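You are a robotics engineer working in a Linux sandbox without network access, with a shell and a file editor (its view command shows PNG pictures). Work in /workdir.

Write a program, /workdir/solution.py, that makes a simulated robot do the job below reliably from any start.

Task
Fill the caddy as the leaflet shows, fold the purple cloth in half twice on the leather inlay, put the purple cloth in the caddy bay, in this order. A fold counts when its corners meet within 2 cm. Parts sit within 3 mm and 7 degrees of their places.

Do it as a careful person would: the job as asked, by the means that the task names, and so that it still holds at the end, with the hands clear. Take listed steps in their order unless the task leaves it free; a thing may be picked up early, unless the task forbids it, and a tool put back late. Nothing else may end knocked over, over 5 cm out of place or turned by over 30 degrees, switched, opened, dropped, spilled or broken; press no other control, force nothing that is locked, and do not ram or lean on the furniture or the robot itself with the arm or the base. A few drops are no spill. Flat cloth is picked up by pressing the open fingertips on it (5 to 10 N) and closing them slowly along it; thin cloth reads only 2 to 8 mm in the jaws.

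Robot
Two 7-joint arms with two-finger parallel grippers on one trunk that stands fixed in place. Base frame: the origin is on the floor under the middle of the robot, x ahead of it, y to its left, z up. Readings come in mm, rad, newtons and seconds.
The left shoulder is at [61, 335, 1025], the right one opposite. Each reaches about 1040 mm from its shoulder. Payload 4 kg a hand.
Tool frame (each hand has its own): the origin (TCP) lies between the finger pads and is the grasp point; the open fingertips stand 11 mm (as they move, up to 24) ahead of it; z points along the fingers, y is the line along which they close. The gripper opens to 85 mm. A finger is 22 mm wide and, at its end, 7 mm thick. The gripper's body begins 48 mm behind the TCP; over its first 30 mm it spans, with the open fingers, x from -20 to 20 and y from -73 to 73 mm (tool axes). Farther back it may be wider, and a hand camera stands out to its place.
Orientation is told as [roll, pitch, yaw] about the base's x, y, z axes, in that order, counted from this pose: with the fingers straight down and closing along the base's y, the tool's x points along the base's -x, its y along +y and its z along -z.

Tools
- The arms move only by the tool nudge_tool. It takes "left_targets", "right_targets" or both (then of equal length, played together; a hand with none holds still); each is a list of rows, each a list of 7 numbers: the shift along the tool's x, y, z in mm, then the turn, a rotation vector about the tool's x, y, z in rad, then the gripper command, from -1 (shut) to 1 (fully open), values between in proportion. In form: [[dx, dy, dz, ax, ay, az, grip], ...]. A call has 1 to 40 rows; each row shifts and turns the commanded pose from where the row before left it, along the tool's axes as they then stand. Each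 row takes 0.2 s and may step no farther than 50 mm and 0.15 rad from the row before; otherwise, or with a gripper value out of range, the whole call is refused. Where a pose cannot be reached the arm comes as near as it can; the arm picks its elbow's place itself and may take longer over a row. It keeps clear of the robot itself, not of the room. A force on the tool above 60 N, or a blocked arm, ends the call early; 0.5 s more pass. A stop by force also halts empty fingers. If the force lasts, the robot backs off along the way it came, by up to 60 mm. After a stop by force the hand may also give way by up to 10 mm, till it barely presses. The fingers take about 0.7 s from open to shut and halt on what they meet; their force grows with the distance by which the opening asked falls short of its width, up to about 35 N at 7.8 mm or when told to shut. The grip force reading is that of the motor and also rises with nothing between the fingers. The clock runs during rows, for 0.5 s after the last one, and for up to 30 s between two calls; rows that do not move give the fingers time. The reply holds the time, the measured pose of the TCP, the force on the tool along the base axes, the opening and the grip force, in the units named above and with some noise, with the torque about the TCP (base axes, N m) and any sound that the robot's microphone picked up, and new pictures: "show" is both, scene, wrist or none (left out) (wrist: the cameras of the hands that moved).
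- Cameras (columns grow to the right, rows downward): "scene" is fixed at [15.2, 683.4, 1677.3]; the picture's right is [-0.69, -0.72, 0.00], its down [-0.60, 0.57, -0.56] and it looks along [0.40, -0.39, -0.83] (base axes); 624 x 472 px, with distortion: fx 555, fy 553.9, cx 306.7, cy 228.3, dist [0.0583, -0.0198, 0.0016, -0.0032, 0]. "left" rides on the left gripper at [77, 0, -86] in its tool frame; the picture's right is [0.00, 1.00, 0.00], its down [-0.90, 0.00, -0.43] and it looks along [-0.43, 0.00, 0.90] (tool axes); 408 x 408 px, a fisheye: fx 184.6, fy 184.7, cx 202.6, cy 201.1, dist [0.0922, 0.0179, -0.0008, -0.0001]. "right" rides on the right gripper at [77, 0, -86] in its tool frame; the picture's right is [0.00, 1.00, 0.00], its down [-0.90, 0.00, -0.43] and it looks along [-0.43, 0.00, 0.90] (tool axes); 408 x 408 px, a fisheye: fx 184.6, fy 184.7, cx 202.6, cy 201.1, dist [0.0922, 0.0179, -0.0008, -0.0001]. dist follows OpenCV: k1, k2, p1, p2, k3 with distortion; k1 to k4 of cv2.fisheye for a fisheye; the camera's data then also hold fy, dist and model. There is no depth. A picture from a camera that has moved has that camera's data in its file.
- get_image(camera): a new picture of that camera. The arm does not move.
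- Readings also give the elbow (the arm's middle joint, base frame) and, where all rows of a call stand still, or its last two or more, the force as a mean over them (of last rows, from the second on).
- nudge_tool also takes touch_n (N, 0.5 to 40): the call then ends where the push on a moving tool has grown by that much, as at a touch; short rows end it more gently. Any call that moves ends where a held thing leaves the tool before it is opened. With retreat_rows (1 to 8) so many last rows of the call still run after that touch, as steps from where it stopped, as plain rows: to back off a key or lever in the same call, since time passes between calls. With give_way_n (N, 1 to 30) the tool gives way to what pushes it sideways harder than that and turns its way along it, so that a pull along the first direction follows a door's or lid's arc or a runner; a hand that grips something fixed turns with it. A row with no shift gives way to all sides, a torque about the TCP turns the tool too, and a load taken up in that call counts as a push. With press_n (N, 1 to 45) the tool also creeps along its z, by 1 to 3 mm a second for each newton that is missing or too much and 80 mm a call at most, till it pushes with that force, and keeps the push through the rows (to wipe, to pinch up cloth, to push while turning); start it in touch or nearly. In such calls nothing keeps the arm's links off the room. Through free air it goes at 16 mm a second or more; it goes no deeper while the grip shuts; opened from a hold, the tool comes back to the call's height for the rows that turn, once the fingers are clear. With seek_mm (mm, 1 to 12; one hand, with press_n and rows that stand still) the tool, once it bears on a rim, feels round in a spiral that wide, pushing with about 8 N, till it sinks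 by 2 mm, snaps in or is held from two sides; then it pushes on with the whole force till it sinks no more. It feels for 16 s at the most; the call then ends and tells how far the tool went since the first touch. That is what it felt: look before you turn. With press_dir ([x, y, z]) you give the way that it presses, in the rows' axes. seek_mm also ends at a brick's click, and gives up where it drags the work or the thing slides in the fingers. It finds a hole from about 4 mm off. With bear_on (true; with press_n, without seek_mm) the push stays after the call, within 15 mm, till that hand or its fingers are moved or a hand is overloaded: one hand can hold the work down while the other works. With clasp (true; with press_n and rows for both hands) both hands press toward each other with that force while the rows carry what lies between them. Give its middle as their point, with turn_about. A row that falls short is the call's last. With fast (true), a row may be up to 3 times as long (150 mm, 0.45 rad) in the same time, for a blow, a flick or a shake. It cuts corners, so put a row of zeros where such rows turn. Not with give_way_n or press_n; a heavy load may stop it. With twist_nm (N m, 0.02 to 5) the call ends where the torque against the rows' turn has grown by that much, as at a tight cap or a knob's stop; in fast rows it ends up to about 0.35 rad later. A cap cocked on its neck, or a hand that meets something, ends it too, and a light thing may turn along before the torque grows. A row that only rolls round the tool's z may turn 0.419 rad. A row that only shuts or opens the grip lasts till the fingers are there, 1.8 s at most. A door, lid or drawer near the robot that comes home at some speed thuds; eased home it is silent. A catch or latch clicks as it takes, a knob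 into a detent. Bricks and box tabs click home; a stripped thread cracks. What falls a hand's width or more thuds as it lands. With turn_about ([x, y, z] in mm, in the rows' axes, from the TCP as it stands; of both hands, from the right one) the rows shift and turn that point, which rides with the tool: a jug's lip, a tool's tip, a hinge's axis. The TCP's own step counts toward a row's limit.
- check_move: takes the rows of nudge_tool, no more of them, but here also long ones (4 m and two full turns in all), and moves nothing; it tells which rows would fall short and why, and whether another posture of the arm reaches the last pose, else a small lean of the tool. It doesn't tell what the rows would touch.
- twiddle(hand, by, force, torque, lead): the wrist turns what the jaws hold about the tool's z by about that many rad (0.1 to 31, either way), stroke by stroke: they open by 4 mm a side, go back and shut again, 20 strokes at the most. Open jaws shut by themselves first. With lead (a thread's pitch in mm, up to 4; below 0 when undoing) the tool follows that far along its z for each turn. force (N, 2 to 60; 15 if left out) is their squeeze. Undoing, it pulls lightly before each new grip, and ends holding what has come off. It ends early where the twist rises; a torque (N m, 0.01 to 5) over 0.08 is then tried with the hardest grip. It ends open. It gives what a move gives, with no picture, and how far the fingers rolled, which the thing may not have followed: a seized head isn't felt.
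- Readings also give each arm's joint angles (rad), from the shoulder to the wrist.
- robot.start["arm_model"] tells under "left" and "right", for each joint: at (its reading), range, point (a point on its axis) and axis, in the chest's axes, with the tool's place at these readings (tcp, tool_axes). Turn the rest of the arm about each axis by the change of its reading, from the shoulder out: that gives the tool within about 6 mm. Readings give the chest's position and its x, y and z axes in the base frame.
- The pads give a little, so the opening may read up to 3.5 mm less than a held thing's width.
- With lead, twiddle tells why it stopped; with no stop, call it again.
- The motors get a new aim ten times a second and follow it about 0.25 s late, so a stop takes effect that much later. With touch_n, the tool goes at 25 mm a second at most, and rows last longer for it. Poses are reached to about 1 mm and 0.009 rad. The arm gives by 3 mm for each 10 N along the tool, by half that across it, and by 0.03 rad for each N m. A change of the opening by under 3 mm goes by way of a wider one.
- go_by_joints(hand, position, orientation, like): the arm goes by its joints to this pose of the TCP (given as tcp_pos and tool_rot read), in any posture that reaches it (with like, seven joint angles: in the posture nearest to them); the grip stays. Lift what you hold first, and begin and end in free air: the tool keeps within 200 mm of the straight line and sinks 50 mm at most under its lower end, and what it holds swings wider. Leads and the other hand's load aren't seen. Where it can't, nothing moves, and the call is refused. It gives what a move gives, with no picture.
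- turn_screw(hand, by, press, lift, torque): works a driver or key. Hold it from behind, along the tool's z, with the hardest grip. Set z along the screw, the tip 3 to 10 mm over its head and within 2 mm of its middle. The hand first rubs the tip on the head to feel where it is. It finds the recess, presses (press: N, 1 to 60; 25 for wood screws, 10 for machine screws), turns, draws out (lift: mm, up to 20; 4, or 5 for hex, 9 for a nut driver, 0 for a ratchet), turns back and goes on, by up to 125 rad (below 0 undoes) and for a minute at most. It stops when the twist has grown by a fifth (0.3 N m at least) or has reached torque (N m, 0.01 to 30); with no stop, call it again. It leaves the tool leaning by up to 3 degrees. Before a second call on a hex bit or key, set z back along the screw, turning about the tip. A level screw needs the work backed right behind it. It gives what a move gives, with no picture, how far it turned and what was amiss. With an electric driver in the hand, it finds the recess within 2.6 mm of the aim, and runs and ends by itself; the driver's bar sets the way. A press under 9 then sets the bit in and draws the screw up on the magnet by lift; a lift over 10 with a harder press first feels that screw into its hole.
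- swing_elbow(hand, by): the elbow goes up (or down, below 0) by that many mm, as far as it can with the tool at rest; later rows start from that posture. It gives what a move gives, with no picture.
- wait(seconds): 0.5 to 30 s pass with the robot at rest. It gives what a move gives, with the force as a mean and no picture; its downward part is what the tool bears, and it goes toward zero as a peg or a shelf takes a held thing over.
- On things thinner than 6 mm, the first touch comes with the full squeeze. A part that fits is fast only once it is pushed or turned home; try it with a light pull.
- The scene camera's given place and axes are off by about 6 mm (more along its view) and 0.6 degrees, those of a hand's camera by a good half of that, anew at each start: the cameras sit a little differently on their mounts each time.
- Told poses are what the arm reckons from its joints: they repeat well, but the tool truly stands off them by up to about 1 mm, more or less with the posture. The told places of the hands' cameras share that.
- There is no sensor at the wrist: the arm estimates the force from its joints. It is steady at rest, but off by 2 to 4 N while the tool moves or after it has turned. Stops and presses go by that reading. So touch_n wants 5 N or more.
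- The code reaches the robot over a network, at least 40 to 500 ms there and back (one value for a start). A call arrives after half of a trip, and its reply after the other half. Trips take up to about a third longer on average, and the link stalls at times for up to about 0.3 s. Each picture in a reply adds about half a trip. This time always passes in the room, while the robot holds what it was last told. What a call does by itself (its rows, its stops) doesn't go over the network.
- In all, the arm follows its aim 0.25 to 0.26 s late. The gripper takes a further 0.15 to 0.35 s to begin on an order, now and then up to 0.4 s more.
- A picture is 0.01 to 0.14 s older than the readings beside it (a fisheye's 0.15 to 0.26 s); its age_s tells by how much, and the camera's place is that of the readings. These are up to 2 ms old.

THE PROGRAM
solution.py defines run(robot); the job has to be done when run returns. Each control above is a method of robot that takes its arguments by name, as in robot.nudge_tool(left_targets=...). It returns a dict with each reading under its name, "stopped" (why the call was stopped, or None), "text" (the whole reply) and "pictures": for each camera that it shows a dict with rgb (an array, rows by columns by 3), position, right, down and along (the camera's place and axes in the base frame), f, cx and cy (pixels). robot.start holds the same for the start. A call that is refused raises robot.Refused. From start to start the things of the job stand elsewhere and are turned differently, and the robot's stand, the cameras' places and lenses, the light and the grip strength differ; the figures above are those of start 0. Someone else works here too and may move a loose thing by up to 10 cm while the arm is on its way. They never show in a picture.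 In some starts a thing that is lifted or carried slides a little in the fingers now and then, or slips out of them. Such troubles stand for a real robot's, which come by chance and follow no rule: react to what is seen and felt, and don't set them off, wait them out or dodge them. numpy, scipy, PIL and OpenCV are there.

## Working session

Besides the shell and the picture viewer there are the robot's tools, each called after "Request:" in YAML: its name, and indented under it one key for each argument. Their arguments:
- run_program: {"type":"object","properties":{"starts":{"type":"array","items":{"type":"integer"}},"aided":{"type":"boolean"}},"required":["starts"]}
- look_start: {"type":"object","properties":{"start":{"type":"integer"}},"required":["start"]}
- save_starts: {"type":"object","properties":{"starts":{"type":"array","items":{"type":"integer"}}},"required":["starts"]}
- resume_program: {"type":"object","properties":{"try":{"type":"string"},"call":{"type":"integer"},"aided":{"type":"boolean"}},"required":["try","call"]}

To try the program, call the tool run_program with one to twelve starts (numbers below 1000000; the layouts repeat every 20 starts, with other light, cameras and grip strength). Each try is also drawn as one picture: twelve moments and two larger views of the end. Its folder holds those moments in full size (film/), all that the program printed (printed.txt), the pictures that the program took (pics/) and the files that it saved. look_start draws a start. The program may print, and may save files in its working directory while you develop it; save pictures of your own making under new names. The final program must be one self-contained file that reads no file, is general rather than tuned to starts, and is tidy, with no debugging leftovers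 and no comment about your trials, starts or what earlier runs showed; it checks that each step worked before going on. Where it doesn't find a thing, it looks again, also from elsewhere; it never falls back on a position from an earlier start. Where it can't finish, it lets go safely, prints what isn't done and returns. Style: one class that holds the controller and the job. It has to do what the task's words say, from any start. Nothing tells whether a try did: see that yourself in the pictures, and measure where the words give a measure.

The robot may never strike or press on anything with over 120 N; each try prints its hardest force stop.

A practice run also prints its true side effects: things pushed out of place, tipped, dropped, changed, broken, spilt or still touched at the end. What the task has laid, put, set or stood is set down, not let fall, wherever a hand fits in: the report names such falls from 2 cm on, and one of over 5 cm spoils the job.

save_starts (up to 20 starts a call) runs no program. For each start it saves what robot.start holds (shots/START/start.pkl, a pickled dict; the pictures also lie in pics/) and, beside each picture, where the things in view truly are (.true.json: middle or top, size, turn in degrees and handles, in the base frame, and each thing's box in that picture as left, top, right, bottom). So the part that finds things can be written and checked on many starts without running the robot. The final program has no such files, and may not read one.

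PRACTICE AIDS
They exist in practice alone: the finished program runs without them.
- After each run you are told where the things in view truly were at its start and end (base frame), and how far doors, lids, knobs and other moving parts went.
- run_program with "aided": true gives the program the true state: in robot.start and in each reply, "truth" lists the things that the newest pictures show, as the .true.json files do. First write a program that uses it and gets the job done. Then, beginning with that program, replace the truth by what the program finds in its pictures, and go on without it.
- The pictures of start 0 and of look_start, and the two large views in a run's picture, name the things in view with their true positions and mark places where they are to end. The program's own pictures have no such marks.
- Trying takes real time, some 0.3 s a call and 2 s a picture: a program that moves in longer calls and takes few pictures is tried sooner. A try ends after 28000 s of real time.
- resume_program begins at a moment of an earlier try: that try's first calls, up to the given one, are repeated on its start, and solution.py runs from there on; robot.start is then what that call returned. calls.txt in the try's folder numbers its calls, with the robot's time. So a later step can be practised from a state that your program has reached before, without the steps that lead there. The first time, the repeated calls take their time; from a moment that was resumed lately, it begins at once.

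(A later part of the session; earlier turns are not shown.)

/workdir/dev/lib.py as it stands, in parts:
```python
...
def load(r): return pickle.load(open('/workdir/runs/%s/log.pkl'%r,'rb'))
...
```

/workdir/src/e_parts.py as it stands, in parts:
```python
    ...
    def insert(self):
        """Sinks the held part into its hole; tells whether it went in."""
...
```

```bash
cd /workdir; cat src/d_ctl.py src/e_parts.py
```

```text
class CaddyJob:
    """The controller of both arms and the job that they do."""

    def __init__(self, robot):
        self.robot = robot
        self.reply = robot.start
        chest, chest_axes = np.array(self.reply['chest position']), np.array(self.reply['chest axes'])
        self.shoulder, self.aim, self.opening = {}, {}, {}
        for hand in HANDS:
            model = robot.start['arm_model'][hand]
            self.shoulder[hand] = chest + np.array(model['point'][1]) @ chest_axes
            self.opening[hand] = FULL_OPENING
            spin = np.sign(np.dot(model['axis'][6], -np.array(model['tool_axes'][2])))
            heading = self.bearing(hand, self.reply[hand + '_tcp_pos'])
            heading += spin * np.degrees(self.reply[hand + '_joint angles'][6])
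            self.aim[hand] = np.r_[0, 0, 0, heading, 0, 0]
            self.aim[hand] = self.pose(hand)
        self.mount = np.zeros(7)
        self.inlay = self.caddy = self.leaflet = self.leaflet_points = self.held = None
        self.waiting = list(PARTS)  # the parts that are not in the caddy yet
        self.seen = {}  # where they were last seen

    # ------------------------------------------------------------ controller

    def bearing(self, hand, point):
        return azimuth(np.asarray(point, float)[:3] - self.shoulder[hand])

    def facing(self, hand, point, heading):
        """The heading, counted so that turning to it keeps the last joint off its end."""
        bearing = self.bearing(hand, point)
        return bearing + wrap(heading - bearing)

    def pose(self, hand):
        axes = Rotation.from_euler('xyz', self.reply[hand + '_tool_rot']).as_matrix() @ yawed(180)
        heading, roll, dip = Rotation.from_matrix(axes).as_euler('ZXY', degrees=True)
        heading = self.aim[hand][3] + wrap(heading - self.aim[hand][3])
        return np.r_[self.reply[hand + '_tcp_pos'], heading, -dip, roll]

    def width(self, hand):
        return self.reply[hand + '_grip_width']

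    def rows(self, paths, step, turn=0.14):
        """The rows that lead the hands together through their poses (each with or without an opening)."""
        rows = {hand: [] for hand in paths}
        at = {hand: np.r_[self.aim[hand], self.opening[hand]] for hand in paths}
        for goals in zip(*paths.values()):
            goals = {hand: np.r_[goal, at[hand][6]][:7] for hand, goal in zip(paths, goals)}
            count = max(max(norm(goals[h][:3] - at[h][:3]) / step,
                            np.radians(abs(goals[h][3:6] - at[h][3:6]).sum()) / turn) for h in paths)
            for hand, goal in goals.items():
                poses = np.linspace(at[hand], goal, max(1, int(np.ceil(count))) + 1)
                axes = tool_axes(poses)
                shifts = np.einsum('ni,nij->nj', np.diff(poses[:, :3], axis=0), axes[:-1])
                turns = Rotation.from_matrix(axes[:-1].transpose(0, 2, 1) @ axes[1:]).as_rotvec()
                grip = float(np.clip(2 * goal[6] / FULL_OPENING - 1, -1, 1))
                rows[hand] += [[*map(float, s), *map(float, t), grip] for s, t in zip(shifts, turns)]
            at = goals
        return rows, at

    def move(self, paths, step=45.0, rest=0, **options):
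        """Plays the paths; tells whether they were played to their end."""
        rows, ends = self.rows(paths, step)
        for hand in paths:
            rows[hand] += [[0.0] * 6 + rows[hand][-1][6:]] * rest
        for first in range(0, len(rows[hand]), 40):
            targets = {hand + '_targets': rows[hand][first:first + 40] for hand in paths}
            self.reply = self.robot.nudge_tool(**targets, **options)
            whole = not self.reply['stopped'] and 'out of reach' not in self.reply['text']
            if not whole:
                break
        for hand, end in ends.items():
            self.aim[hand], self.opening[hand] = end[:6], end[6]
            error = self.pose(hand) - end[:6]
            settled = whole and 'press_n' not in options and norm(error[:3]) < 3
            self.aim[hand] = end[:6] + error * (0.5 if settled else 1.0)
        return whole

    def go(self, hand, *poses, **options):
        """Leads a hand through free air."""
        if not self.move({hand: poses}, **options):
            raise Trouble(f"the {hand} hand did not get there: {self.reply['stopped'] or 'out of reach'}")

    def feel(self, hand, pose, force=8):
        """Leads a hand gently toward a pose; tells whether it touched something on the way."""
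        return not self.move({hand: [pose]}, step=10, touch_n=force)

    def settle(self, goals, within=0.4):
        """Trims the hands until they read their goals."""
        for _ in range(3):
            if all(norm(self.pose(hand)[:3] - goal[:3]) < within for hand, goal in goals.items()):
                break
            self.move({hand: [goal] for hand, goal in goals.items()}, rest=1)

    def set_jaws(self, hands, opening, rest=3, **options):
        return self.move({hand: [np.r_[self.aim[hand], opening]] for hand in hands}, rest=rest, **options)

    def awkwardness(self, hand, poses, opening, obstacles, room=20.0):
        """For each pose, a cost of the arm's strain and of a tight fit; 10 and more means that it won't do."""
        strain, clearance = arm_strain(self.shoulder[hand], poses), hand_clearance(poses, opening, obstacles)
        return strain + 2.5 * np.maximum(0, 1 - clearance / room) + 10 * (strain > 1) + 10 * (clearance < 1)

    def travel(self, hand, goal, step=45.0):
        """Leads a hand over the parts and round the leaflet to a pose."""
        start = self.aim[hand]
        first, last = (raised(pose, max(0, CLEAR_Z - 15 - pose[2])) for pose in (start, goal[:6]))
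        middle = (first + last) / 2
        if self.leaflet is not None:
            def cost(back):
                via = middle - [back, 0, 0, 0, 0, 0]
                poses = np.vstack([np.linspace(first, via, 8), np.linspace(via, last, 8)])
                return self.awkwardness(hand, poses, FULL_OPENING, self.leaflet_points, 50).mean() + abs(back) / 900
            middle[0] -= min((0, 50, 100, 160, 220, -60, -120), key=cost)
        self.go(hand, first, np.r_[middle, goal[6:]], last, goal[:6], step=step)

    def ease_arm(self, hand, pose):
        """Takes a free hand to a pose in the open and gives its arm an easy posture."""
        self.travel(hand, pose)
        here = self.reply[hand + '_tcp_pos'], self.reply[hand + '_tool_rot']
        if abs(np.subtract(self.reply[hand + '_joint angles'], EASY_JOINTS))[[2, 4, 5]].max() > 0.6:
            self.reply = self.robot.go_by_joints(hand=hand, position=here[0], orientation=here[1], like=EASY_JOINTS)
            self.aim[hand] = self.pose(hand)

    def look(self, pose=None):
        """What the left hand's camera sees, from a pose or from where it is."""
        if pose is not None:
            self.travel('left', np.asarray(pose, float))
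        self.move({'left': [self.aim['left']]}, show='wrist')
        return View(self.reply, 'left', self.mount)

    # ------------------------------------------------------------ finding things

    def survey(self):
        """Finds the inlay, the leaflet and the caddy from high up, and calibrates the camera on the caddy."""
        self.move({hand: [raised(self.aim[hand], HOME[hand][2] - self.aim[hand][2])] for hand in HANDS})
        for hand in reversed(HANDS):
            self.ease_arm(hand, HOME[hand])
        views = []
        for stations in (((450, 430), (450, 170), (420, -90)), ((560, -60), (580, 250), (520, 560), (340, 600))):
            views += [self.look([x, y, 1060, self.bearing('left', [x, y, 0]) / 2, 25, 0]) for x, y in stations]
            found = [find_inlay(views), find_leaflet(views),
                     find_caddy(views, PARTS, WORK_MIDDLE, WORK_HALF, np.arange(0, 360, 3.0))]
            if min(score for _, score in found) > 0.35:
                break
        else:
            raise Trouble('the inlay, the leaflet or the caddy is not in sight')
        self.inlay, self.leaflet, self.caddy = (spot for spot, _ in found)
        self.leaflet_points = leaflet_points(self.leaflet)
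        holes = placed(self.caddy, [96, 0, 0])
        views += [self.look(camera_over(holes + [0, aside, 0], CLEAR_Z, [heading, tilt, 0]))
                  for aside, heading, tilt in ((-30, -70, 0), (0, 0, 10), (30, 70, 0))]
        self.find_holes(views[-2])
        for _ in range(2):
            self.caddy, self.mount, _ = fit_caddy(views[-3:] + views[:2], self.caddy, PARTS, self.mount)
        for view in views:
            view.remount(self.mount)
        self.inlay, self.leaflet = find_inlay(views)[0], find_leaflet(views[:-3])[0]
        self.leaflet_points = leaflet_points(self.leaflet)

    def find_holes(self, view):
        """Finds the caddy anew, near where it was, and fits it to its free holes."""
        for back in (0, 60, 120):
            if back:
                view = self.look(camera_over(placed(self.caddy, [90 - back, 0, 0]), CLEAR_Z + back, [0, 15, 0]))
            spot, score = find_caddy([view], self.waiting, self.caddy, 130, self.caddy[3] + np.arange(-45, 46, 2.0))
            if score > 0.25:
                self.caddy = spot
                if self.waiting:
                    self.caddy = fit_caddy([view], spot, self.waiting)[0]
                return
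        raise Trouble('the caddy is not in sight')

    def hole(self, part):
        return placed(self.caddy, [*part.hole[:2], 0])

    def on_table(self, points):
        """Which points lie where a loose part may be: on the table, off the leaflet and the caddy's holes."""
        on_leaflet, on_caddy = ((points - spot[:3]) @ yawed(spot[3]) for spot in (self.leaflet, self.caddy))
        return ((points[..., 0] > self.inlay[0] - INLAY_SIDE / 2 - 35)
                & ((on_leaflet[..., 0] < -5) | (abs(on_leaflet[..., 1]) > LEAFLET_WIDTH / 2))
                & (abs(on_caddy[..., :2] - [96, 0]) > [66, CADDY_SIZE[1] / 2 + 6]).any(-1))

    def search(self, views, parts, grid):
        """Notes where the parts are, standing or else lying, so that no two share a place."""
        for part in parts:
            self.seen.pop(part, None)
        for lying in (False, True):
            missing = [part for part in parts if part not in self.seen or self.seen[part].score < 0.4]
            allowed = self.on_table(grid)
            for other in set(self.seen) - set(missing):
                allowed &= norm((grid - middle_of(other, self.seen[other]))[..., :2]) > other.width / 2 + 5
            found = [(part, self.seen.pop(part)) for part in missing if part in self.seen]
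            found += [(part, sighting) for part in missing for sighting in sightings(views, part, grid, allowed, lying)]
            for part, sighting in sorted(found, key=lambda pair: -pair[1].score):
                taken = any(norm((middle_of(other, there) - middle_of(part, sighting))[:2]) < 22
                            for other, there in self.seen.items())
                if sighting.score > 0.13 and part not in self.seen and not taken:
                    self.seen[part] = sighting

    def scan(self, thorough=False):
        """Looks over the table for all the waiting parts, and once more from elsewhere if one is missing."""
        grid = level_grid(WORK_MIDDLE + 2 * UP, WORK_HALF, 4.0)
        views, (x, y) = [], self.inlay[:2]
        rounds = ([(-140, -30), (-140, -200), (-140, -370), (70, -370), (70, -200), (70, -30)],
                  [(40, 150), (-40, 300), (-140, 150), (-40, -110), (-40, -450), (170, -300)])
        for stations in rounds:
            for ahead, aside in stations:
                point = np.array([max(x + ahead, 300), y + aside, CLEAR_Z + 50])
                poses = poses_at(point, [self.bearing('left', point) * 0.6], range(0, 60, 10))
                costs = self.awkwardness('left', poses, FULL_OPENING, self.leaflet_points, 50)
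                best = (costs + abs(poses[:, 4] - 20 * (ahead > 0)) / 100).argmin()
                if costs[best] < 10:
                    views.append(self.look(poses[best]))
            self.search(views, self.waiting, grid)
            if len(self.seen) == len(self.waiting) and not thorough:
                break

    def obstacles(self, but):
        """Points on the leaflet and on all the parts but one."""
        loose = [hull_points(part, seen.foot, seen.axis) for part, seen in self.seen.items() if part != but]
        stowed = [hull_points(part, self.hole(part) - HOLE_DEPTH * UP) for part in PARTS if part not in self.waiting]
        return np.vstack([self.leaflet_points, *loose, *stowed])

    def locate(self, part):
        """Looks at a part closely from two sides; gives those views."""
        for _ in range(3):
            if part not in self.seen:
                break
            middle = middle_of(part, self.seen[part])
            views, bearing = [], self.bearing('left', middle)
            for side in (1, -1):
                station = middle + 85 * toward(bearing + side * 120)
                poses = np.array([camera_over(station, CLEAR_Z, [bearing + turn, tilt, 0])
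                                  for turn in (0, -40, 40) for tilt in range(0, 60, 10)])
                costs = self.awkwardness('left', poses, FULL_OPENING, self.leaflet_points, 40)
                views.append(self.look(poses[(costs + np.arange(len(poses)) / 20).argmin()]))
            self.search(views, [part], level_grid(np.r_[middle[:2], TABLE_Z + 2], 130, 4.0))
            if part in self.seen and norm(middle_of(part, self.seen[part]) - middle) < 20:
                return views
        raise Trouble(f'the {part.name} is not where it was')

    # ------------------------------------------------------------ filling the caddy

    def best_hold(self, part, poses, opening, extra=0.0):
        """The easiest of the poses at which the fingers may come down round a part or leave it."""
        obstacles = self.obstacles(part)
        costs = np.max([self.awkwardness('left', raised(poses, up), opening, obstacles) for up in (0, 30, 70)], 0)
        best = (costs + extra).argmin()
        if costs[best] >= 10:
            raise Trouble(f'there is no room for the hand at the {part.name}')
        return poses[best]

    def check_hold(self, part):
        if abs(self.width('left') - part.width + 1) > 3.5:
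            raise Trouble(f'the {part.name} is not in the fingers')

    def grasp(self, part):
        """Takes a part and lifts it. Gives the TCP's tilt and place in the frame of the upright part's foot."""
        views = self.locate(part)
        seen, opening = self.seen[part], min(part.width + 24, FULL_OPENING)
        if seen.axis[2] > 0.5:
            headings = self.bearing('left', seen.foot) + np.arange(-120, 121, 15)
            poses = poses_at(seen.foot + part.grip_at * UP, headings, range(0, 70, 10))
            poses[:, 2] += poses[:, 4] / 12
            extra = poses[:, 4] / 40 + abs(poses[:, 3] - headings.mean() / 2) / 200
        else:
            poses, extra = self.lying_grasps(part, seen), 0.0
        goal = self.best_hold(part, poses, opening, extra)
        self.travel('left', np.r_[raised(goal, CLEAR_Z - 15 - goal[2]), opening])
        above = self.look()
        check = fit_part([above], part, seen.foot, seen.axis)
        if check.contrast < 3.8 or norm((check.foot - seen.foot)[:2]) > 4:
            raise Trouble(f'the {part.name} has moved')
        self.seen[part] = fit_part(views + [above], part, seen.foot, seen.axis, 3.0)
        goal[:2] += (middle_of(part, self.seen[part]) - middle_of(part, seen))[:2]
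        if self.feel('left', goal, 6) and self.pose('left')[2] > goal[2] + 4:
            raise Trouble(f'the fingers met something at the {part.name}')
        self.settle({'left': goal})
        self.set_jaws(['left'], 0, rest=4)
        self.check_hold(part)
        seen, offset = self.seen[part], self.pose('left')[:3] - self.seen[part].foot
        turn = 90 * np.sign(seen.axis @ toward(goal[3])) * (seen.axis[2] < 0.5)
        forward = toward(goal[3]) if turn == 0 else -np.sign(turn) * UP
        self.held = Hold(part, goal[4] + turn, offset @ forward, offset @ seen.axis)
        self.go('left', raised(goal, self.carry_height() - goal[2]), step=25)
        self.check_hold(part)

    def lying_grasps(self, part, seen):
        """Grasps from which a quarter turn of the wrist stands a lying part up."""
        point, poses = seen.foot + seen.axis * (part.height - 18), []
        for turn, tilts in ((0, (-25, -15)), (180, (55, 65))):
            for tilt in tilts:
                angles = [self.facing('left', point, azimuth(seen.axis) + turn), tilt, 0]
                lowest = tips_at(np.r_[point[:2], seen.foot[2] - part.width / 2 + 3], angles, part.width)
                poses.append(lowest if lowest[2] > point[2] else np.r_[point, angles])
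        return np.array(poses)

    def carry_height(self):
        return max(CLEAR_Z - 15, TABLE_Z + 95 + self.held.up)

    def holding_at(self, foot, headings):
        """The poses that hold the part upright with its foot at a point."""
        poses = poses_at(foot + self.held.up * UP, headings, [self.held.tilt])
        poses[:, :3] += self.held.ahead * toward(poses[:, 3])
        return poses

    def release(self):
        """Opens the fingers a little and draws them up and off the part."""
        part, self.held = self.held.part, None
        self.set_jaws(['left'], part.width + 9)
        pose = self.aim['left']
        self.go('left', raised(pose, 40), np.r_[raised(pose, CLEAR_Z - pose[2]), FULL_OPENING], step=25)

    def set_down(self):
        """Stands the held part on a free place of the inlay."""
        part = self.held.part
        feet = placed(self.inlay, level_grid(np.zeros(3), 120, 60).reshape(-1, 3))
        feet = feet[norm((feet[:, None] - self.obstacles(part))[..., :2]).min(1) > 60]
        poses = np.vstack([self.holding_at(foot, self.bearing('left', foot) + np.arange(-120, 121, 30)) for foot in feet])
        away = norm((poses - self.aim['left'])[:, :2]) / 1500 + abs(poses[:, 3] - self.aim['left'][3]) / 400
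        goal = self.best_hold(part, poses, FULL_OPENING, away + norm((poses[:, :3] - self.inlay[:3])[:, :2]) / 400)
        self.travel('left', raised(goal, self.carry_height() - goal[2]), step=30)
        self.go('left', raised(goal, 15), step=20)
        self.feel('left', raised(goal, -15), 6)
        self.seen[part] = Sighting(np.r_[goal[:2], TABLE_Z], UP, 1.0, 0.0)
        self.release()

    def insert(self):
        """Sinks the held part into its hole; tells whether it went in."""
        part = self.held.part
        headings = self.bearing('left', self.hole(part)) + np.arange(-105, 106, 15)
        poses = self.holding_at(self.hole(part) - HOLE_DEPTH * UP, headings)
        angles = self.best_hold(part, poses, part.width + 9, abs(headings - self.aim['left'][3]) / 300)[3:]
        for _ in range(3):
            behind = self.hole(part) - (77 + angles[1] / 2) * toward(angles[0])
            self.travel('left', np.r_[behind[:2], self.carry_height(), angles], step=30)
            view = self.look()
            self.check_hold(part)
            spot, _, share = fit_caddy([view], self.caddy, [part])
            if share > 0.6 and norm(spot[:2] - self.caddy[:2]) < 3:
                break
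            self.find_holes(view)
        else:
            raise Trouble(f'the hole of the {part.name} is not clear')
        self.caddy = spot
        rim = self.holding_at(self.hole(part), angles[:1])[0]
        self.go('left', raised(rim, self.carry_height() - rim[2]), raised(rim, 10), step=20)
        self.settle({'left': raised(rim, 10)})
        self.feel('left', raised(rim, -HOLE_DEPTH - 8))
        if self.pose('left')[2] > rim[2] - 15:
            down = [float(x) for x in -UP @ tool_axes(rim)]
            self.move({'left': [self.aim['left']]}, rest=2, press_n=10, seek_mm=6, press_dir=down)
        self.check_hold(part)
        if self.pose('left')[2] > rim[2] - 12:
            self.go('left', raised(rim, self.carry_height() - rim[2]), step=20)
            return False
        self.release()
        return True

    def is_stowed(self, part, views):
        foot = self.hole(part) - HOLE_DEPTH * UP
        seen = fit_part(views, part, foot, UP, 3.0)
        return seen.contrast > 4 and norm((seen.foot - foot)[:2]) < 3

    def stow(self, part):
        """One go at bringing a part into its hole. A part that lies or is held askew is stood up for the next go."""
        self.grasp(part)
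        if not -10 < self.held.tilt < 45 or not self.insert():
            self.set_down()
            return
        self.waiting.remove(part)
        del self.seen[part]

    def recover(self):
        """Frees the left hand after trouble: what it still holds is set down."""
        if self.held and self.width('left') > self.held.part.width - 5:
            self.set_down()
        self.held, pose = None, self.aim['left']
        self.set_jaws(['left'], min(FULL_OPENING, self.width('left') + 12))
        self.move({'left': [raised(pose, max(0, CLEAR_Z - pose[2]))]}, step=25)
        self.set_jaws(['left'], FULL_OPENING)
        self.ease_arm('left', HOME['left'])

    def fill_caddy(self):
        self.scan()
        troubles = 0
        for _ in range(4 * len(PARTS)):
            if not self.waiting:
                return
            try:
                self.stow(self.waiting[0])
                if self.reply['left_joint angles'][5] < 0.2:
                    self.ease_arm('left', HOME['left'])
            except Trouble as trouble:
                troubles += 1
                print(f'Looking again: {trouble}.')
                self.recover()
                if troubles == 8:
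                    break
                self.scan(thorough=troubles > 2)
        raise Trouble('not all parts went in')
```

```bash
cd /workdir; cat dev/wrap.py dev/m1.py dev/lib.py dev/t13.py dev/t14.py
```

```text
# ======== development wrapper
import pickle, traceback, inspect
np.set_printoptions(suppress=True, precision=1, linewidth=250)
NOTES=open('notes.txt','w'); LOG=[]; T={}; JOB=[None]
def say(*a): print(*a, file=NOTES, flush=True)
def tfoot(n): return np.array(T[n]['centre'][:2]+[T[n]['foot_top_z'][0]],float)
class Spy:
    def __init__(s,r): s.r=r; s.start=r.start; s.Refused=r.Refused; s.n=0; s.was=set(); s.note(r.start,'start')
    def note(s,rep,name):
        j=JOB[0]; held=j.held.part.name if j and j.held else None
        for t in rep.get('truth',[]):
            o=T.get(t['name'])
            if o and 'centre' in t and t['name']!=held and t['name'] not in s.was and 'cloth' not in t['name'] and norm(np.array(t['centre'])-o['centre'])>3: say('   MOVED',s.n,rep['t'],t['name'],o['centre'],t['centre'],o.get('yaw'),t.get('yaw'),'tilt',t.get('tilt'),'tcp',rep['left_tcp_pos'])
            T[t['name']]=t
            if t['name']!=held: s.was.discard(t['name'])
        if held: s.was.add(held)
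        if rep.get('pictures') and name!='start':
            st=[f.function for f in inspect.stack()[2:7]]
            r={k:v for k,v in rep.items() if k!='truth'}; r['T']=dict(T); r['n']=s.n; r['held']=held
            LOG.append(('/'.join(x for x in st if x not in('look','f','<listcomp>','g'))[:40],r))
    def __getattr__(s,name):
        def f(**k):
            s.n+=1
            rep=getattr(s.r,name)(**k)
            if name!='check_move':
                if (rep['stopped'] and 'touch_n' not in k) or 'out of reach' in rep['text']: say('   STOP',s.n,rep['t'],name,(rep['stopped'] or rep['text'][-300:])[:200],rep['left_tcp_pos'])
                if name=='go_by_joints': say('   joints',k['hand'],s.n,rep[k['hand']+'_joint angles'])
                for l in rep['text'].split('\n'):
                    if 'sound' in l or 'heard' in l: say('   SOUND',s.n,l[:150])
                s.note(rep,name)
            return rep
        return f
def spy(name,after):
    old=getattr(CaddyJob,name)
    def g(self,*a,**k):
        try: out=old(self,*a,**k)
        except Trouble as e: say('   TROUBLE in',name,self.robot.n,e); raise
        try: after(self,out,*a,**k)
        except Exception as e: say('   (spy',name,repr(e),')')
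        return out
    setattr(CaddyJob,name,g)
def _scan(j,o,**k): say('scan',j.robot.n,' '.join('%s %.2f%s e%.0f'%(p.name[:3],s.score,'L'*int(s.axis[2]<.5),norm((middle_of(p,s)-T[p.name]['centre'])[:2]) if p.name in T else -1) for p,s in j.seen.items()))
def _grasp(j,o,p):
    s=j.seen[p]; say(p.name[:6],j.robot.n,'t%.0f'%j.reply['t'],'score %.2f %.1f'%(s.score,s.contrast),'err',(middle_of(p,s)-T[p.name]['centre']) if p.name in T else '','pose',j.aim['left'][3:5],'hold',np.array(j.held[1:]),'w',j.width('left'),'q',np.array(j.reply['left_joint angles'])[[2,4,5,6]])
spy('scan',_scan); spy('grasp',_grasp)
spy('survey',lambda j,o:say('survey',j.robot.n,j.inlay,j.leaflet,j.caddy,np.round(j.mount*[1,1,1,10,10,10,100],1)))
spy('insert',lambda j,o:say('      in',o,j.robot.n,j.aim['left'][3:5],j.caddy))
spy('set_down',lambda j,o:say('      set down',j.robot.n,j.aim['left']))
spy('find_holes',lambda j,o,v:say('   find_holes',j.robot.n,j.caddy))
def run(robot):
    j=JOB[0]=CaddyJob(Spy(robot))
    try: main(j)
    except Exception: say(traceback.format_exc()); print(traceback.format_exc()[-600:])
    say('end',j.robot.n,j.reply['t'])
    st={k:v for k,v in j.__dict__.items() if k not in('robot','reply','seen','waiting','held')}
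    pickle.dump(st,open('state.pkl','wb')); pickle.dump(LOG,open('log.pkl','wb'))
def main(j):
    j.survey(); j.fill_caddy()
    j.look(camera_over(placed(j.caddy,[20,0,0]),900,[0,15,0]))
    j.look(camera_over(j.inlay[:3]+[20,0,0],930,[0,15,0]))
import sys,pickle,glob,os,time
sys.path.insert(0,'/workdir/dev')
exec(''.join(open(f).read() for f in sorted(glob.glob('/workdir/src/[abc]_*.py'))))
from sheet import sheet
np.set_printoptions(suppress=True,precision=2,linewidth=200)
RUNS=['026_start1']+['027_start%d'%i for i in (2,3,4,5,6,8,9,10)]
def load(r): return pickle.load(open('/workdir/runs/%s/log.pkl'%r,'rb'))
def tfoot(T,n): return np.array(T[n]['centre'][:2]+[T[n]['foot_top_z'][0]],float)
from lib import *
run=sys.argv[1]; p=[q for q in PARTS if q.name.startswith(sys.argv[2])][0]
L=load(run); st=pickle.load(open('/workdir/runs/%s/state.pkl'%run,'rb')); ims=[]
lo,hi=map(int,sys.argv[3:5])
for t,r in L:
    if not lo<=r['n']<=hi or p.name not in r['T']: continue
    v=View(r,'left',st['mount']); b=tfoot(r['T'],p.name); u=v.project(b+[0,0,35])
    if sample(v.clear,u[None])[0]<.5: continue
    h=int(55*185/norm(v.place-b)); x0,y0=np.clip(u-h,0,408-2*h).astype(int)
    k=[list(COLOURS).index(p.bands[i][3]) for i in (0,-1)]
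    e=np.dstack([v.colours[...,k[0]],v.colours[...,k[1]],(1-v.clear)*.6])*255
    for a in (v.rgb,e): ims.append(cv2.resize(a[y0:y0+2*h,x0:x0+2*h].astype(np.uint8),(140,140),interpolation=cv2.INTER_NEAREST))
    print(r['n'],t[:12],likeness([v],p,b[None],UP),sample(v.tone,v.project(b+[[0,0,3],[0,0,p.height]])).ravel())
sheet(ims,'/workdir/v/a.png',8)
from lib import *
exec(open('/workdir/src/d_ctl.py').read()+open('/workdir/src/e_parts.py').read())
# evaluates scan and locate groups of wrapped runs
for run in sys.argv[1:]:
    L=load(run); st=pickle.load(open('/workdir/runs/%s/state.pkl'%run,'rb'))
    j=CaddyJob.__new__(CaddyJob); j.__dict__.update(st)
    def report(V,T,p,grid):
        c=np.array(T[p.name]['centre']); ok=j.on_table(grid)
        for q in PARTS:
            if q is not p and q.name in T: ok&=norm((grid-T[q.name]['centre'])[...,:2])>q.width/2+5
        S=sightings(V,p,grid,ok); Y=sightings(V,p,grid,ok,True) if grid.shape[0]<100 else []
        d=lambda s:norm((middle_of(p,s)-c)[:2])
        g=max([s.score for s in S if d(s)<6],default=-1); b=max([s.score for s in S if d(s)>=6],default=0); y=max([s.score for s in Y],default=0)
        return '%s %.2f/%.2f/%.2f%s'%(p.name[:3],g,b,y,'!!' if g<1.3*max(b,y,.2) else '')
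    sc=[r for t,r in L if 'scan' in t][:6]; V=[View(r,'left',st['mount']) for r in sc]; T=sc[-1]['T']
    print(run,'scan',*[report(V,T,p,level_grid(WORK_MIDDLE+2*UP,WORK_HALF,4.)) for p in PARTS])
    o=[]
    for i,(t,r) in enumerate(L):
        if t.startswith('move/grasp') and 'locate' in L[i-1][0]:
            V=[View(x,'left',st['mount']) for _,x in L[i-2:i]]; T=r['T']
            p=min([q for q in PARTS if q.name in T],key=lambda q:norm(np.array(T[q.name]['centre'][:2])-r['left_tcp_pos'][:2]))
            o.append(report(V,T,p,level_grid(np.r_[T[p.name]['centre'][:2],742],130,4.)))
    print('     close',*o)
```

```bash
cd /workdir; for s in 133 134 135 138; do echo == $s; cat runs/031_start$s/notes.txt | cut -c1-230 | head -60; done; ls runs/031_start133 shots | head -50
```

```text
== 133
   find_holes 15 [567.5 419.4 767.5  -0.1]
survey 15 [570. 127. 740.   0.] [808. 154. 740.  14.] [565.1 420.1 767.5   0. ] [-4.   0.7  8.7 -2.9 -1.8  0.1 -0.7]
scan 27 dus 1.48 e0 swa 0.88 e0 rin 0.80 e0 sil 0.68 e1 pol 0.64 e1 rou 0.63 e1 wax 0.48 e0
silver 39 t79 score 0.58 9.3 err [ -0.1   0.9 -91.4] pose [-66.4  30. ] hold [30.  -0.6 48.9] w 47.9 q [-1.1  0.9  0.9  0.2]
   STOP 40 87.9 nudge_tool stopped in row 26 (left hand): the arm was blocked (upper arm on something outside); the commanded pose is now the measured one [632.8, 523.5, 885.9]
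   TROUBLE in insert 40 the left hand did not get there: stopped in row 26 (left hand): the arm was blocked (upper arm on something outside); the commanded pose is now the measured one
   STOP 41 89.0 nudge_tool stopped in row 3 (left hand): the arm was blocked (upper arm on something outside); the commanded pose is now the measured one [632.9, 523.6, 885.4]
   TROUBLE in set_down 41 the left hand did not get there: stopped in row 3 (left hand): the arm was blocked (upper arm on something outside); the commanded pose is now the measured one
Traceback (most recent call last):
  File "solution.py", line 892, in fill_caddy
    self.stow(self.waiting[0])
    ~~~~~~~~~^^^^^^^^^^^^^^^^^
  File "solution.py", line 869, in stow
    if not -10 < self.held.tilt < 45 or not self.insert():
                                            ~~~~~~~~~~~^^
  File "solution.py", line 939, in g
    try: out=old(self,*a,**k)
             ~~~^^^^^^^^^^^^^
  File "solution.py", line 837, in insert
    self.travel('left', np.r_[behind[:2], self.carry_height(), angles], step=30)
    ~~~~~~~~~~~^^^^^^^^^^^^^^^^^^^^^^^^^^^^^^^^^^^^^^^^^^^^^^^^^^^^^^^^^^^^^^^^^
  File "solution.py", line 615, in travel
    self.go(hand, first, np.r_[middle, goal[6:]], last, goal[:6], step=step)
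    ~~~~~~~^^^^^^^^^^^^^^^^^^^^^^^^^^^^^^^^^^^^^^^^^^^^^^^^^^^^^^^^^^^^^^^^^
  File "solution.py", line 583, in go
    raise Trouble(f"the {hand} hand did not get there: {self.reply['stopped'] or 'out of reach'}")
<run_path>.Trouble: the left hand did not get there: stopped in row 26 (left hand): the arm was blocked (upper arm on something outside); the commanded pose is now the measured one

During handling of the above exception, another exception occurred:

Traceback (most recent call last):
  File "solution.py", line 955, in run
    try: main(j)
         ~~~~^^^
  File "solution.py", line 961, in main
    j.survey(); j.fill_caddy()
                ~~~~~~~~~~~~^^
  File "solution.py", line 898, in fill_caddy
    self.recover()
    ~~~~~~~~~~~~^^
  File "solution.py", line 878, in recover
    self.set_down()
    ~~~~~~~~~~~~~^^
  File "solution.py", line 939, in g
    try: out=old(self,*a,**k)
             ~~~^^^^^^^^^^^^^
  File "solution.py", line 823, in set_down
    self.travel('left', raised(goal, self.carry_height() - goal[2]), step=30)
    ~~~~~~~~~~~^^^^^^^^^^^^^^^^^^^^^^^^^^^^^^^^^^^^^^^^^^^^^^^^^^^^^^^^^^^^^^
  File "solution.py", line 615, in travel
    self.go(hand, first, np.r_[middle, goal[6:]], last, goal[:6], step=step)
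    ~~~~~~~^^^^^^^^^^^^^^^^^^^^^^^^^^^^^^^^^^^^^^^^^^^^^^^^^^^^^^^^^^^^^^^^^
  File "solution.py", line 583, in go
    raise Trouble(f"the {hand} hand did not get there: {self.reply['stopped'] or 'out of reach'}")
<run_path>.Trouble: the left hand did not get there: stopped in row 3 (left hand): the arm was blocked (upper arm on something outside); the commanded pose is now the measured one

end 41 89.0
== 134
   joints right 3 [-1.124, 0.188, -0.668, 1.665, 0.035, 1.176, 0.463]
   joints left 5 [-0.602, 0.059, -0.634, 1.78, 0.049, 1.143, -0.049]
   find_holes 17 [516.8 526.5 767.5   0.2]
survey 17 [522. 229. 740.   0.] [781. 340. 740.  12.] [514.6 520.4 767.5   0.1] [-1.2  5.4  1.3 -4.1  2.2  1.5 -0.4]
scan 29 rou 0.85 e1 swa 0.84 e0 wax 0.61 e1 pol 0.52 e0 dus 0.52 e1 rin 0.50 e1 sil 0.29 e0
silver 39 t108 score 0.48 8.8 err [  0.1   0.7 -92.6] pose [-18.3  -0.1] hold [ 0.  -0.1 46. ] w 47.2 q [-0.9  0.7  1.4 -0.6]
      in True 46 [-22.   0.] [514.7 520.8 767.5   0.1]
rinse  58 t150 score 0.42 7.5 err [  0.3  -0.2 -97. ] pose [-26.4   0.1] hold [ 0.  -0.3 53.1] w 31.6 q [-0.8  0.7  1.3 -0.9]
      in True 66 [-32.8   0.1] [514.6 519.8 767.5   0. ]
polish 77 t192 score 0.51 8.4 err [ -0.5   0.5 -96.5] pose [-31.7   0.1] hold [ 0.  -0.2 58.5] w 37.9 q [-1.   0.6  1.  -0.6]
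      in True 86 [-72.7  -0.1] [514.9 520.7 767.5   0.1]
   TROUBLE in grasp 92 the rouge stick has moved
scan 108 swa 0.87 e0 rou 0.87 e1 wax 0.64 e1 dus 0.49 e1
   TROUBLE in grasp 114 the rouge stick has moved
scan 130 rou 0.90 e1 swa 0.86 e1 wax 0.66 e1 dus 0.54 e1
   TROUBLE in grasp 136 the rouge stick has moved
scan 164 rou 0.93 e1 swa 0.80 e1 wax 0.65 e1 dus 0.44 e1
   TROUBLE in grasp 170 the rouge stick has moved
   joints left 175 [-0.663, 0.061, -0.689, 1.782, 0.044, 1.141, -0.04]
scan 199 rou 0.96 e1 swa 0.83 e1 wax 0.63 e1 dus 0.44 e1
   TROUBLE in grasp 205 the rouge stick has moved
scan 233 rou 0.92 e1 swa 0.85 e1 wax 0.64 e1 dus 0.51 e1
   TROUBLE in grasp 239 the rouge stick has moved
scan 267 rou 0.97 e1 swa 0.82 e0 wax 0.60 e1 dus 0.46 e0
rouge  278 t635 score 0.52 7.9 err [ -0.5  -0.4 -93.3] pose [-48.5   0. ] hold [ 0.   0.2 49.3] w 26.7 q [-0.9  0.7  1.1 -0.6]
      in True 287 [-19.2  -0.2] [514.5 521.2 767.5   0.1]
wax st 299 t680 score 0.50 8.2 err [  1.3  -0.2 -96.4] pose [-25.4  -0.1] hold [ 0.   0.6 50.6] w 18.8 q [-0.9  0.6  1.  -0.8]
      in True 307 [2.  0.5] [514.3 520.3 767.5   0.1]
swab t 316 t716 score 0.62 7.4 err [ -0.5   0.7 -94.5] pose [-1.4 -0.1] hold [ 0.  -0.  52.5] w 22.8 q [-0.7  0.6  1.4 -0.5]
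      in True 325 [-53.9   0.3] [514.7 520.8 767.5   0.1]
dustin 334 t757 score 0.30 8.1 err [ -0.7  -0.3 -96.8] pose [-32.1  19.9] hold [20.  -0.  62.3] w 18.3 q [-0.7  0.8  1.1 -0.7]
      in True 343 [72.7 19.9] [514.5 519.7 767.5   0.1]
end 347 785.7
== 135
   joints right 3 [-1.129, 0.185, -0.688, 1.67, 0.049, 1.168, 0.445]
   joints left 5 [-0.613, 0.054, -0.635, 1.787, 0.038, 1.134, -0.033]
   find_holes 17 [565.7 572.8 767.5   0. ]
survey 17 [570. 277. 740.   0.] [811. 226. 740.  -2.] [564.9 570.1 767.5   0.2] [-0.1  3.8 -0.9 -1.9 -3.  -1.6 -0.7]
scan 41 pol 0.86 e0 rou 0.69 e1 wax 0.65 e1 sil 0.58 e0 rin 0.58 e0 swa 0.46 e1 dus 0.17L e590
silver 53 t149 score 0.54 9.9 err [  0.8   0.  -92.5] pose [-22.   -0.1] hold [ 0.   0.3 45.5] w 47.6 q [-0.9  0.7  1.2 -0.8]
      in True 60 [-19.9   0.1] [565.  570.9 767.5   0.2]
rinse  72 t188 score 0.48 7.5 err [  0.6   0.1 -97. ] pose [-20.7  -0.2] hold [ 0.   0.3 52.6] w 32.0 q [-0.9  0.7  1.3 -0.4]
      in True 79 [-14.4   0.1] [565.  569.5 767.5   0.2]
polish 91 t223 score 0.60 8.8 err [  0.    0.4 -91.3] pose [-12.7  10. ] hold [10.  -0.5 58.7] w 38.0 q [-0.8  0.8  1.2 -0.7]
      in True 100 [80.2 10.1] [565.1 569.7 767.5   0.2]
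rouge  109 t260 score 0.41 6.8 err [  0.5  -0.8 -92.6] pose [-17.1  -0.1] hold [ 0.   0.  50.9] w 26.9 q [-0.8  0.7  1.4 -0.9]
      in True 116 [-17.3  -0. ] [565.2 571.  767.5   0.2]
wax st 125 t296 score 0.63 9.1 err [ -0.6   0.3 -96.4] pose [-24.4   0. ] hold [ 0.  -0.2 50.6] w 18.9 q [-0.8  0.7  1.2 -1. ]
      in True 133 [5.3 0.1] [564.5 570.3 767.5   0.2]
swab t 145 t335 score 0.59 7.6 err [  0.5  -0.2 -96.4] pose [-14.6   9.9] hold [10.   0.2 53. ] w 22.8 q [-0.8  0.7  1.3 -0.3]
      in True 154 [-65.7  10.3] [564.9 570.6 767.5   0.2]
   TROUBLE in grasp 158 the dusting brush is not where it was
scan 174 dus 0.25 e1
   TROUBLE in grasp 182 the dusting brush is not where it was
scan 198 dus 0.26 e1
   TROUBLE in grasp 210 the dusting brush is not where it was
scan 238 
   TROUBLE in grasp 238 the dusting brush is not where it was
scan 266 
   TROUBLE in grasp 266 the dusting brush is not where it was
scan 294 
   TROUBLE in grasp 294 the dusting brush is not where it was
scan 322 dus 0.17L e622
   TROUBLE in grasp 326 the dusting brush is not where it was
scan 354 
   TROUBLE in grasp 354 the dusting brush is not where it was
Traceback (most recent call last):
  File "solution.py", line 955, in run
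    try: main(j)
         ~~~~^^^
  File "solution.py", line 961, in main
    j.survey(); j.fill_caddy()
                ~~~~~~~~~~~~^^
  File "solution.py", line 902, in fill_caddy
    raise Trouble('not all parts went in')
<run_path>.Trouble: not all parts went in

end 358 882.6
== 138
   find_holes 15 [519.3 468.2 767.5  -0.2]
survey 15 [519. 178. 740.   0.] [766. 166. 740.   8.] [514.8 470.  767.5   0. ] [-5.2 -1.3  7.8 -4.3 -0.1 -2.3 -0.5]
scan 27 wax 1.25 e0 dus 1.14 e1 swa 1.04 e1 rin 0.98 e0 pol 0.80 e0 sil 0.69 e0 rou 0.37 e0
silver 39 t89 score 0.68 10.6 err [ -0.5   0.  -92.9] pose [-23.9  10. ] hold [10.  -0.3 46.3] w 47.6 q [-0.5  0.5  1.1 -0.6]
      in True 46 [-26.4  10. ] [514.8 470.7 767.5   0. ]
rinse  57 t126 score 0.65 8.8 err [ -0.4  -0.2 -98.3] pose [-29.7  10. ] hold [10.   0.3 53.1] w 31.8 q [-0.5  0.5  1.2 -0.8]
      in True 66 [-22.9   9.9] [514.7 469.5 767.5   0. ]
polish 78 t165 score 0.60 8.5 err [  0.2   0.5 -96.9] pose [-23.6  -0.1] hold [ 0.   0.3 58.8] w 37.4 q [-0.6  0.3  0.9 -0.6]
      in True 87 [-62.5  -0.2] [514.9 470.  767.5   0. ]
   TROUBLE in grasp 93 the rouge stick has moved
scan 109 wax 1.27 e0 dus 1.15 e1 swa 1.08 e1 rou 0.24 e0
   TROUBLE in grasp 115 the rouge stick has moved
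scan 131 wax 1.27 e0 dus 1.10 e1 swa 1.07 e1 rou 0.37 e0
   TROUBLE in grasp 137 the rouge stick has moved
scan 165 dus 1.13 e1 wax 1.05 e0 swa 0.93 e1 rou 0.52 e0
   TROUBLE in grasp 171 the rouge stick has moved
scan 199 dus 1.15 e1 wax 1.11 e0 swa 0.97 e1 rou 0.58 e1
   TROUBLE in grasp 205 the rouge stick has moved
scan 233 wax 1.15 e0 dus 1.13 e1 swa 0.93 e1 rou 0.53 e1
   TROUBLE in grasp 239 the rouge stick has moved
scan 267 dus 1.18 e0 wax 1.13 e0 swa 0.96 e1 rou 0.54 e0
   TROUBLE in grasp 273 the rouge stick has moved
scan 301 dus 1.11 e0 wax 1.10 e0 swa 0.94 e1 rou 0.54 e1
   TROUBLE in grasp 307 the rouge stick has moved
Traceback (most recent call last):
  File "solution.py", line 955, in run
    try: main(j)
         ~~~~^^^
  File "solution.py", line 961, in main
    j.survey(); j.fill_caddy()
                ~~~~~~~~~~~~^^
  File "solution.py", line 902, in fill_caddy
    raise Trouble('not all parts went in')
<run_path>.Trouble: not all parts went in

end 311 673.4
runs/031_start133:
calls.txt
film
film.png
log.pkl
notes.txt
pics
printed.txt
solution.py
state.pkl

shots:
0
1
10
11
12
13
14
15
16
17
18
19
2
3
4
5
6
7
8
9
```

View /workdir/start0/pics/000_scene.png

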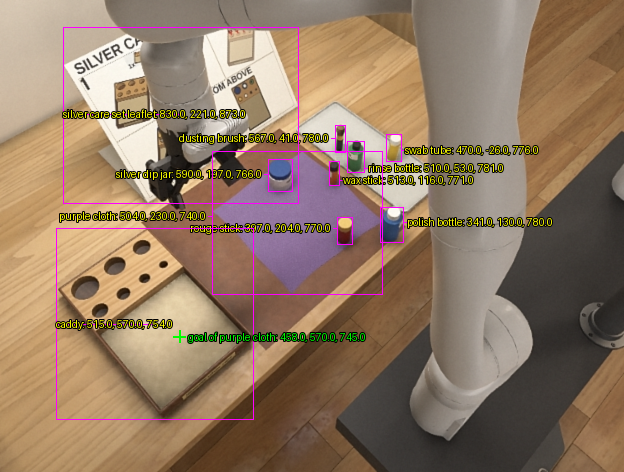

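```bash
cd /workdir; tail -8 runs/031_start133/calls.txt | cut -c1-400; ls runs/031_start133/film; cat runs/031_start133/printed.txt | tail -20; python - <<'E'
import pickle,json,glob
for s in range(20):
    t=json.load(open(glob.glob(f'shots/{s}/*scene*.true.json')[0]))
    t=t if isinstance(t,list) else t.get('things',t)
    d={x['name']:x for x in t}
    print(s,[(k[:8],v.get('centre')) for k,v in d.items() if k.startswith(('caddy','silver care','purple'))], [k for k in d if not k.startswith(('caddy','silver','purple','rinse','polish','rouge','wax','swab','dust'))])
E
```

```text
34 72.4 s nudge_tool
35 73.4 s nudge_tool
36 74.4 s nudge_tool
37 75.3 s nudge_tool
38 77.5 s nudge_tool
39 79.0 s nudge_tool
40 87.9 s nudge_tool
41 89.0 s nudge_tool
00_0s.png
01_7s.png
02_19s.png
03_27s.png
04_34s.png
05_40s.png
06_51s.png
07_62s.png
08_68s.png
09_73s.png
10_88s.png
11_89s.png
Looking again: the left hand did not get there: stopped in row 26 (left hand): the arm was blocked (upper arm on something outside); the commanded pose is now the measured one.
step=30)
    ~~~~~~~~~~~^^^^^^^^^^^^^^^^^^^^^^^^^^^^^^^^^^^^^^^^^^^^^^^^^^^^^^^^^^^^^^
  File "solution.py", line 615, in travel
    self.go(hand, first, np.r_[middle, goal[6:]], last, goal[:6], step=step)
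    ~~~~~~~^^^^^^^^^^^^^^^^^^^^^^^^^^^^^^^^^^^^^^^^^^^^^^^^^^^^^^^^^^^^^^^^^
  File "solution.py", line 583, in go
    raise Trouble(f"the {hand} hand did not get there: {self.reply['stopped'] or 'out of reach'}")
<run_path>.Trouble: the left hand did not get there: stopped in row 3 (left hand): the arm was blocked (upper arm on something outside); the commanded pose is now the measured one
Traceback (most recent call last):
  File "<stdin>", line 3, in <module>
IndexError: list index out of range
```

View /workdir/runs/031_start133/film.png

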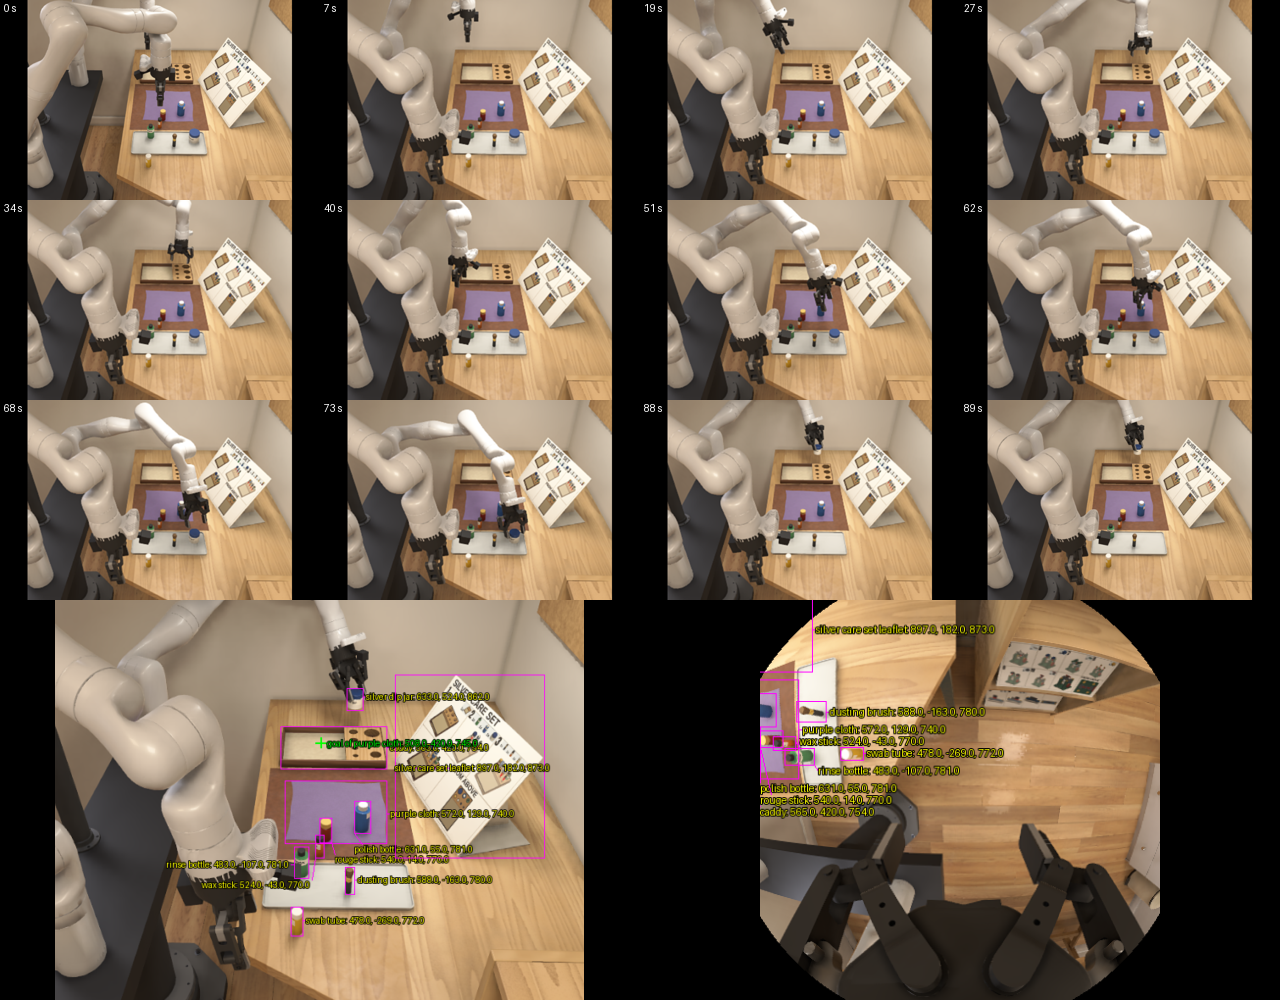

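```bash
cd /workdir; ls shots/0 shots/0/* | head -20; cat dev/sheet.py; python - <<'E'
import sys,glob,cv2,numpy as np
sys.path.insert(0,'dev')
ims=[]
for r in ['026_start1','027_start2','027_start3','027_start4','027_start5','027_start6','027_start8','027_start9','027_start10','030_start31','031_start133','031_start134','031_start135','031_start136','031_start137','031_start138']:
    f=sorted(glob.glob(f'runs/{r}/film/*.png'))[-1]
    a=cv2.imread(f); a=cv2.resize(a,(360,272)); cv2.putText(a,r,(5,20),0,.6,(0,255,255),2); ims.append(a)
cv2.imwrite('v/a.png',np.vstack([np.hstack(ims[i:i+4]) for i in range(0,16,4)]))
E
```

```text
shots/0/start.pkl

shots/0:
pics
start.pkl

shots/0/pics:
000_left.json
000_left.png
000_left.true.json
000_right.json
000_right.png
000_right.true.json
000_scene.json
000_scene.png
000_scene.true.json
import sys, pickle, cv2, numpy as np
def sheet(ims, fn, cols=3, scale=1.0, names=None):
    out=[]
    for i,im in enumerate(ims):
        im=np.ascontiguousarray(im)
        if scale!=1: im=cv2.resize(im,None,fx=scale,fy=scale,interpolation=cv2.INTER_CUBIC if scale>1 else cv2.INTER_AREA)
        else: im=im.copy()
        if names: cv2.putText(im,str(names[i]),(4,16),0,0.55,(255,255,0),2)
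        out.append(im)
    H=max(o.shape[0] for o in out); W=max(o.shape[1] for o in out)
    out=[np.pad(o,((0,H-o.shape[0]),(0,W-o.shape[1]),(0,0))) for o in out]
    while len(out)%cols: out.append(np.zeros_like(out[0]))
    cv2.imwrite(fn,np.vstack([np.hstack(out[i:i+cols]) for i in range(0,len(out),cols)])[...,::-1])
if __name__=='__main__':
    L=pickle.load(open(sys.argv[1],'rb'))
    cols=int(sys.argv[2]); sc=float(sys.argv[3]); pats=sys.argv[4:]
    ims=[];names=[]
    for n,r in L:
        if pats and not any(p in n for p in pats): continue
        for c,p in r['pictures'].items(): ims.append(p['rgb']); names.append(n)
    sheet(ims,'/workdir/v/a.png',cols,sc,names)
```

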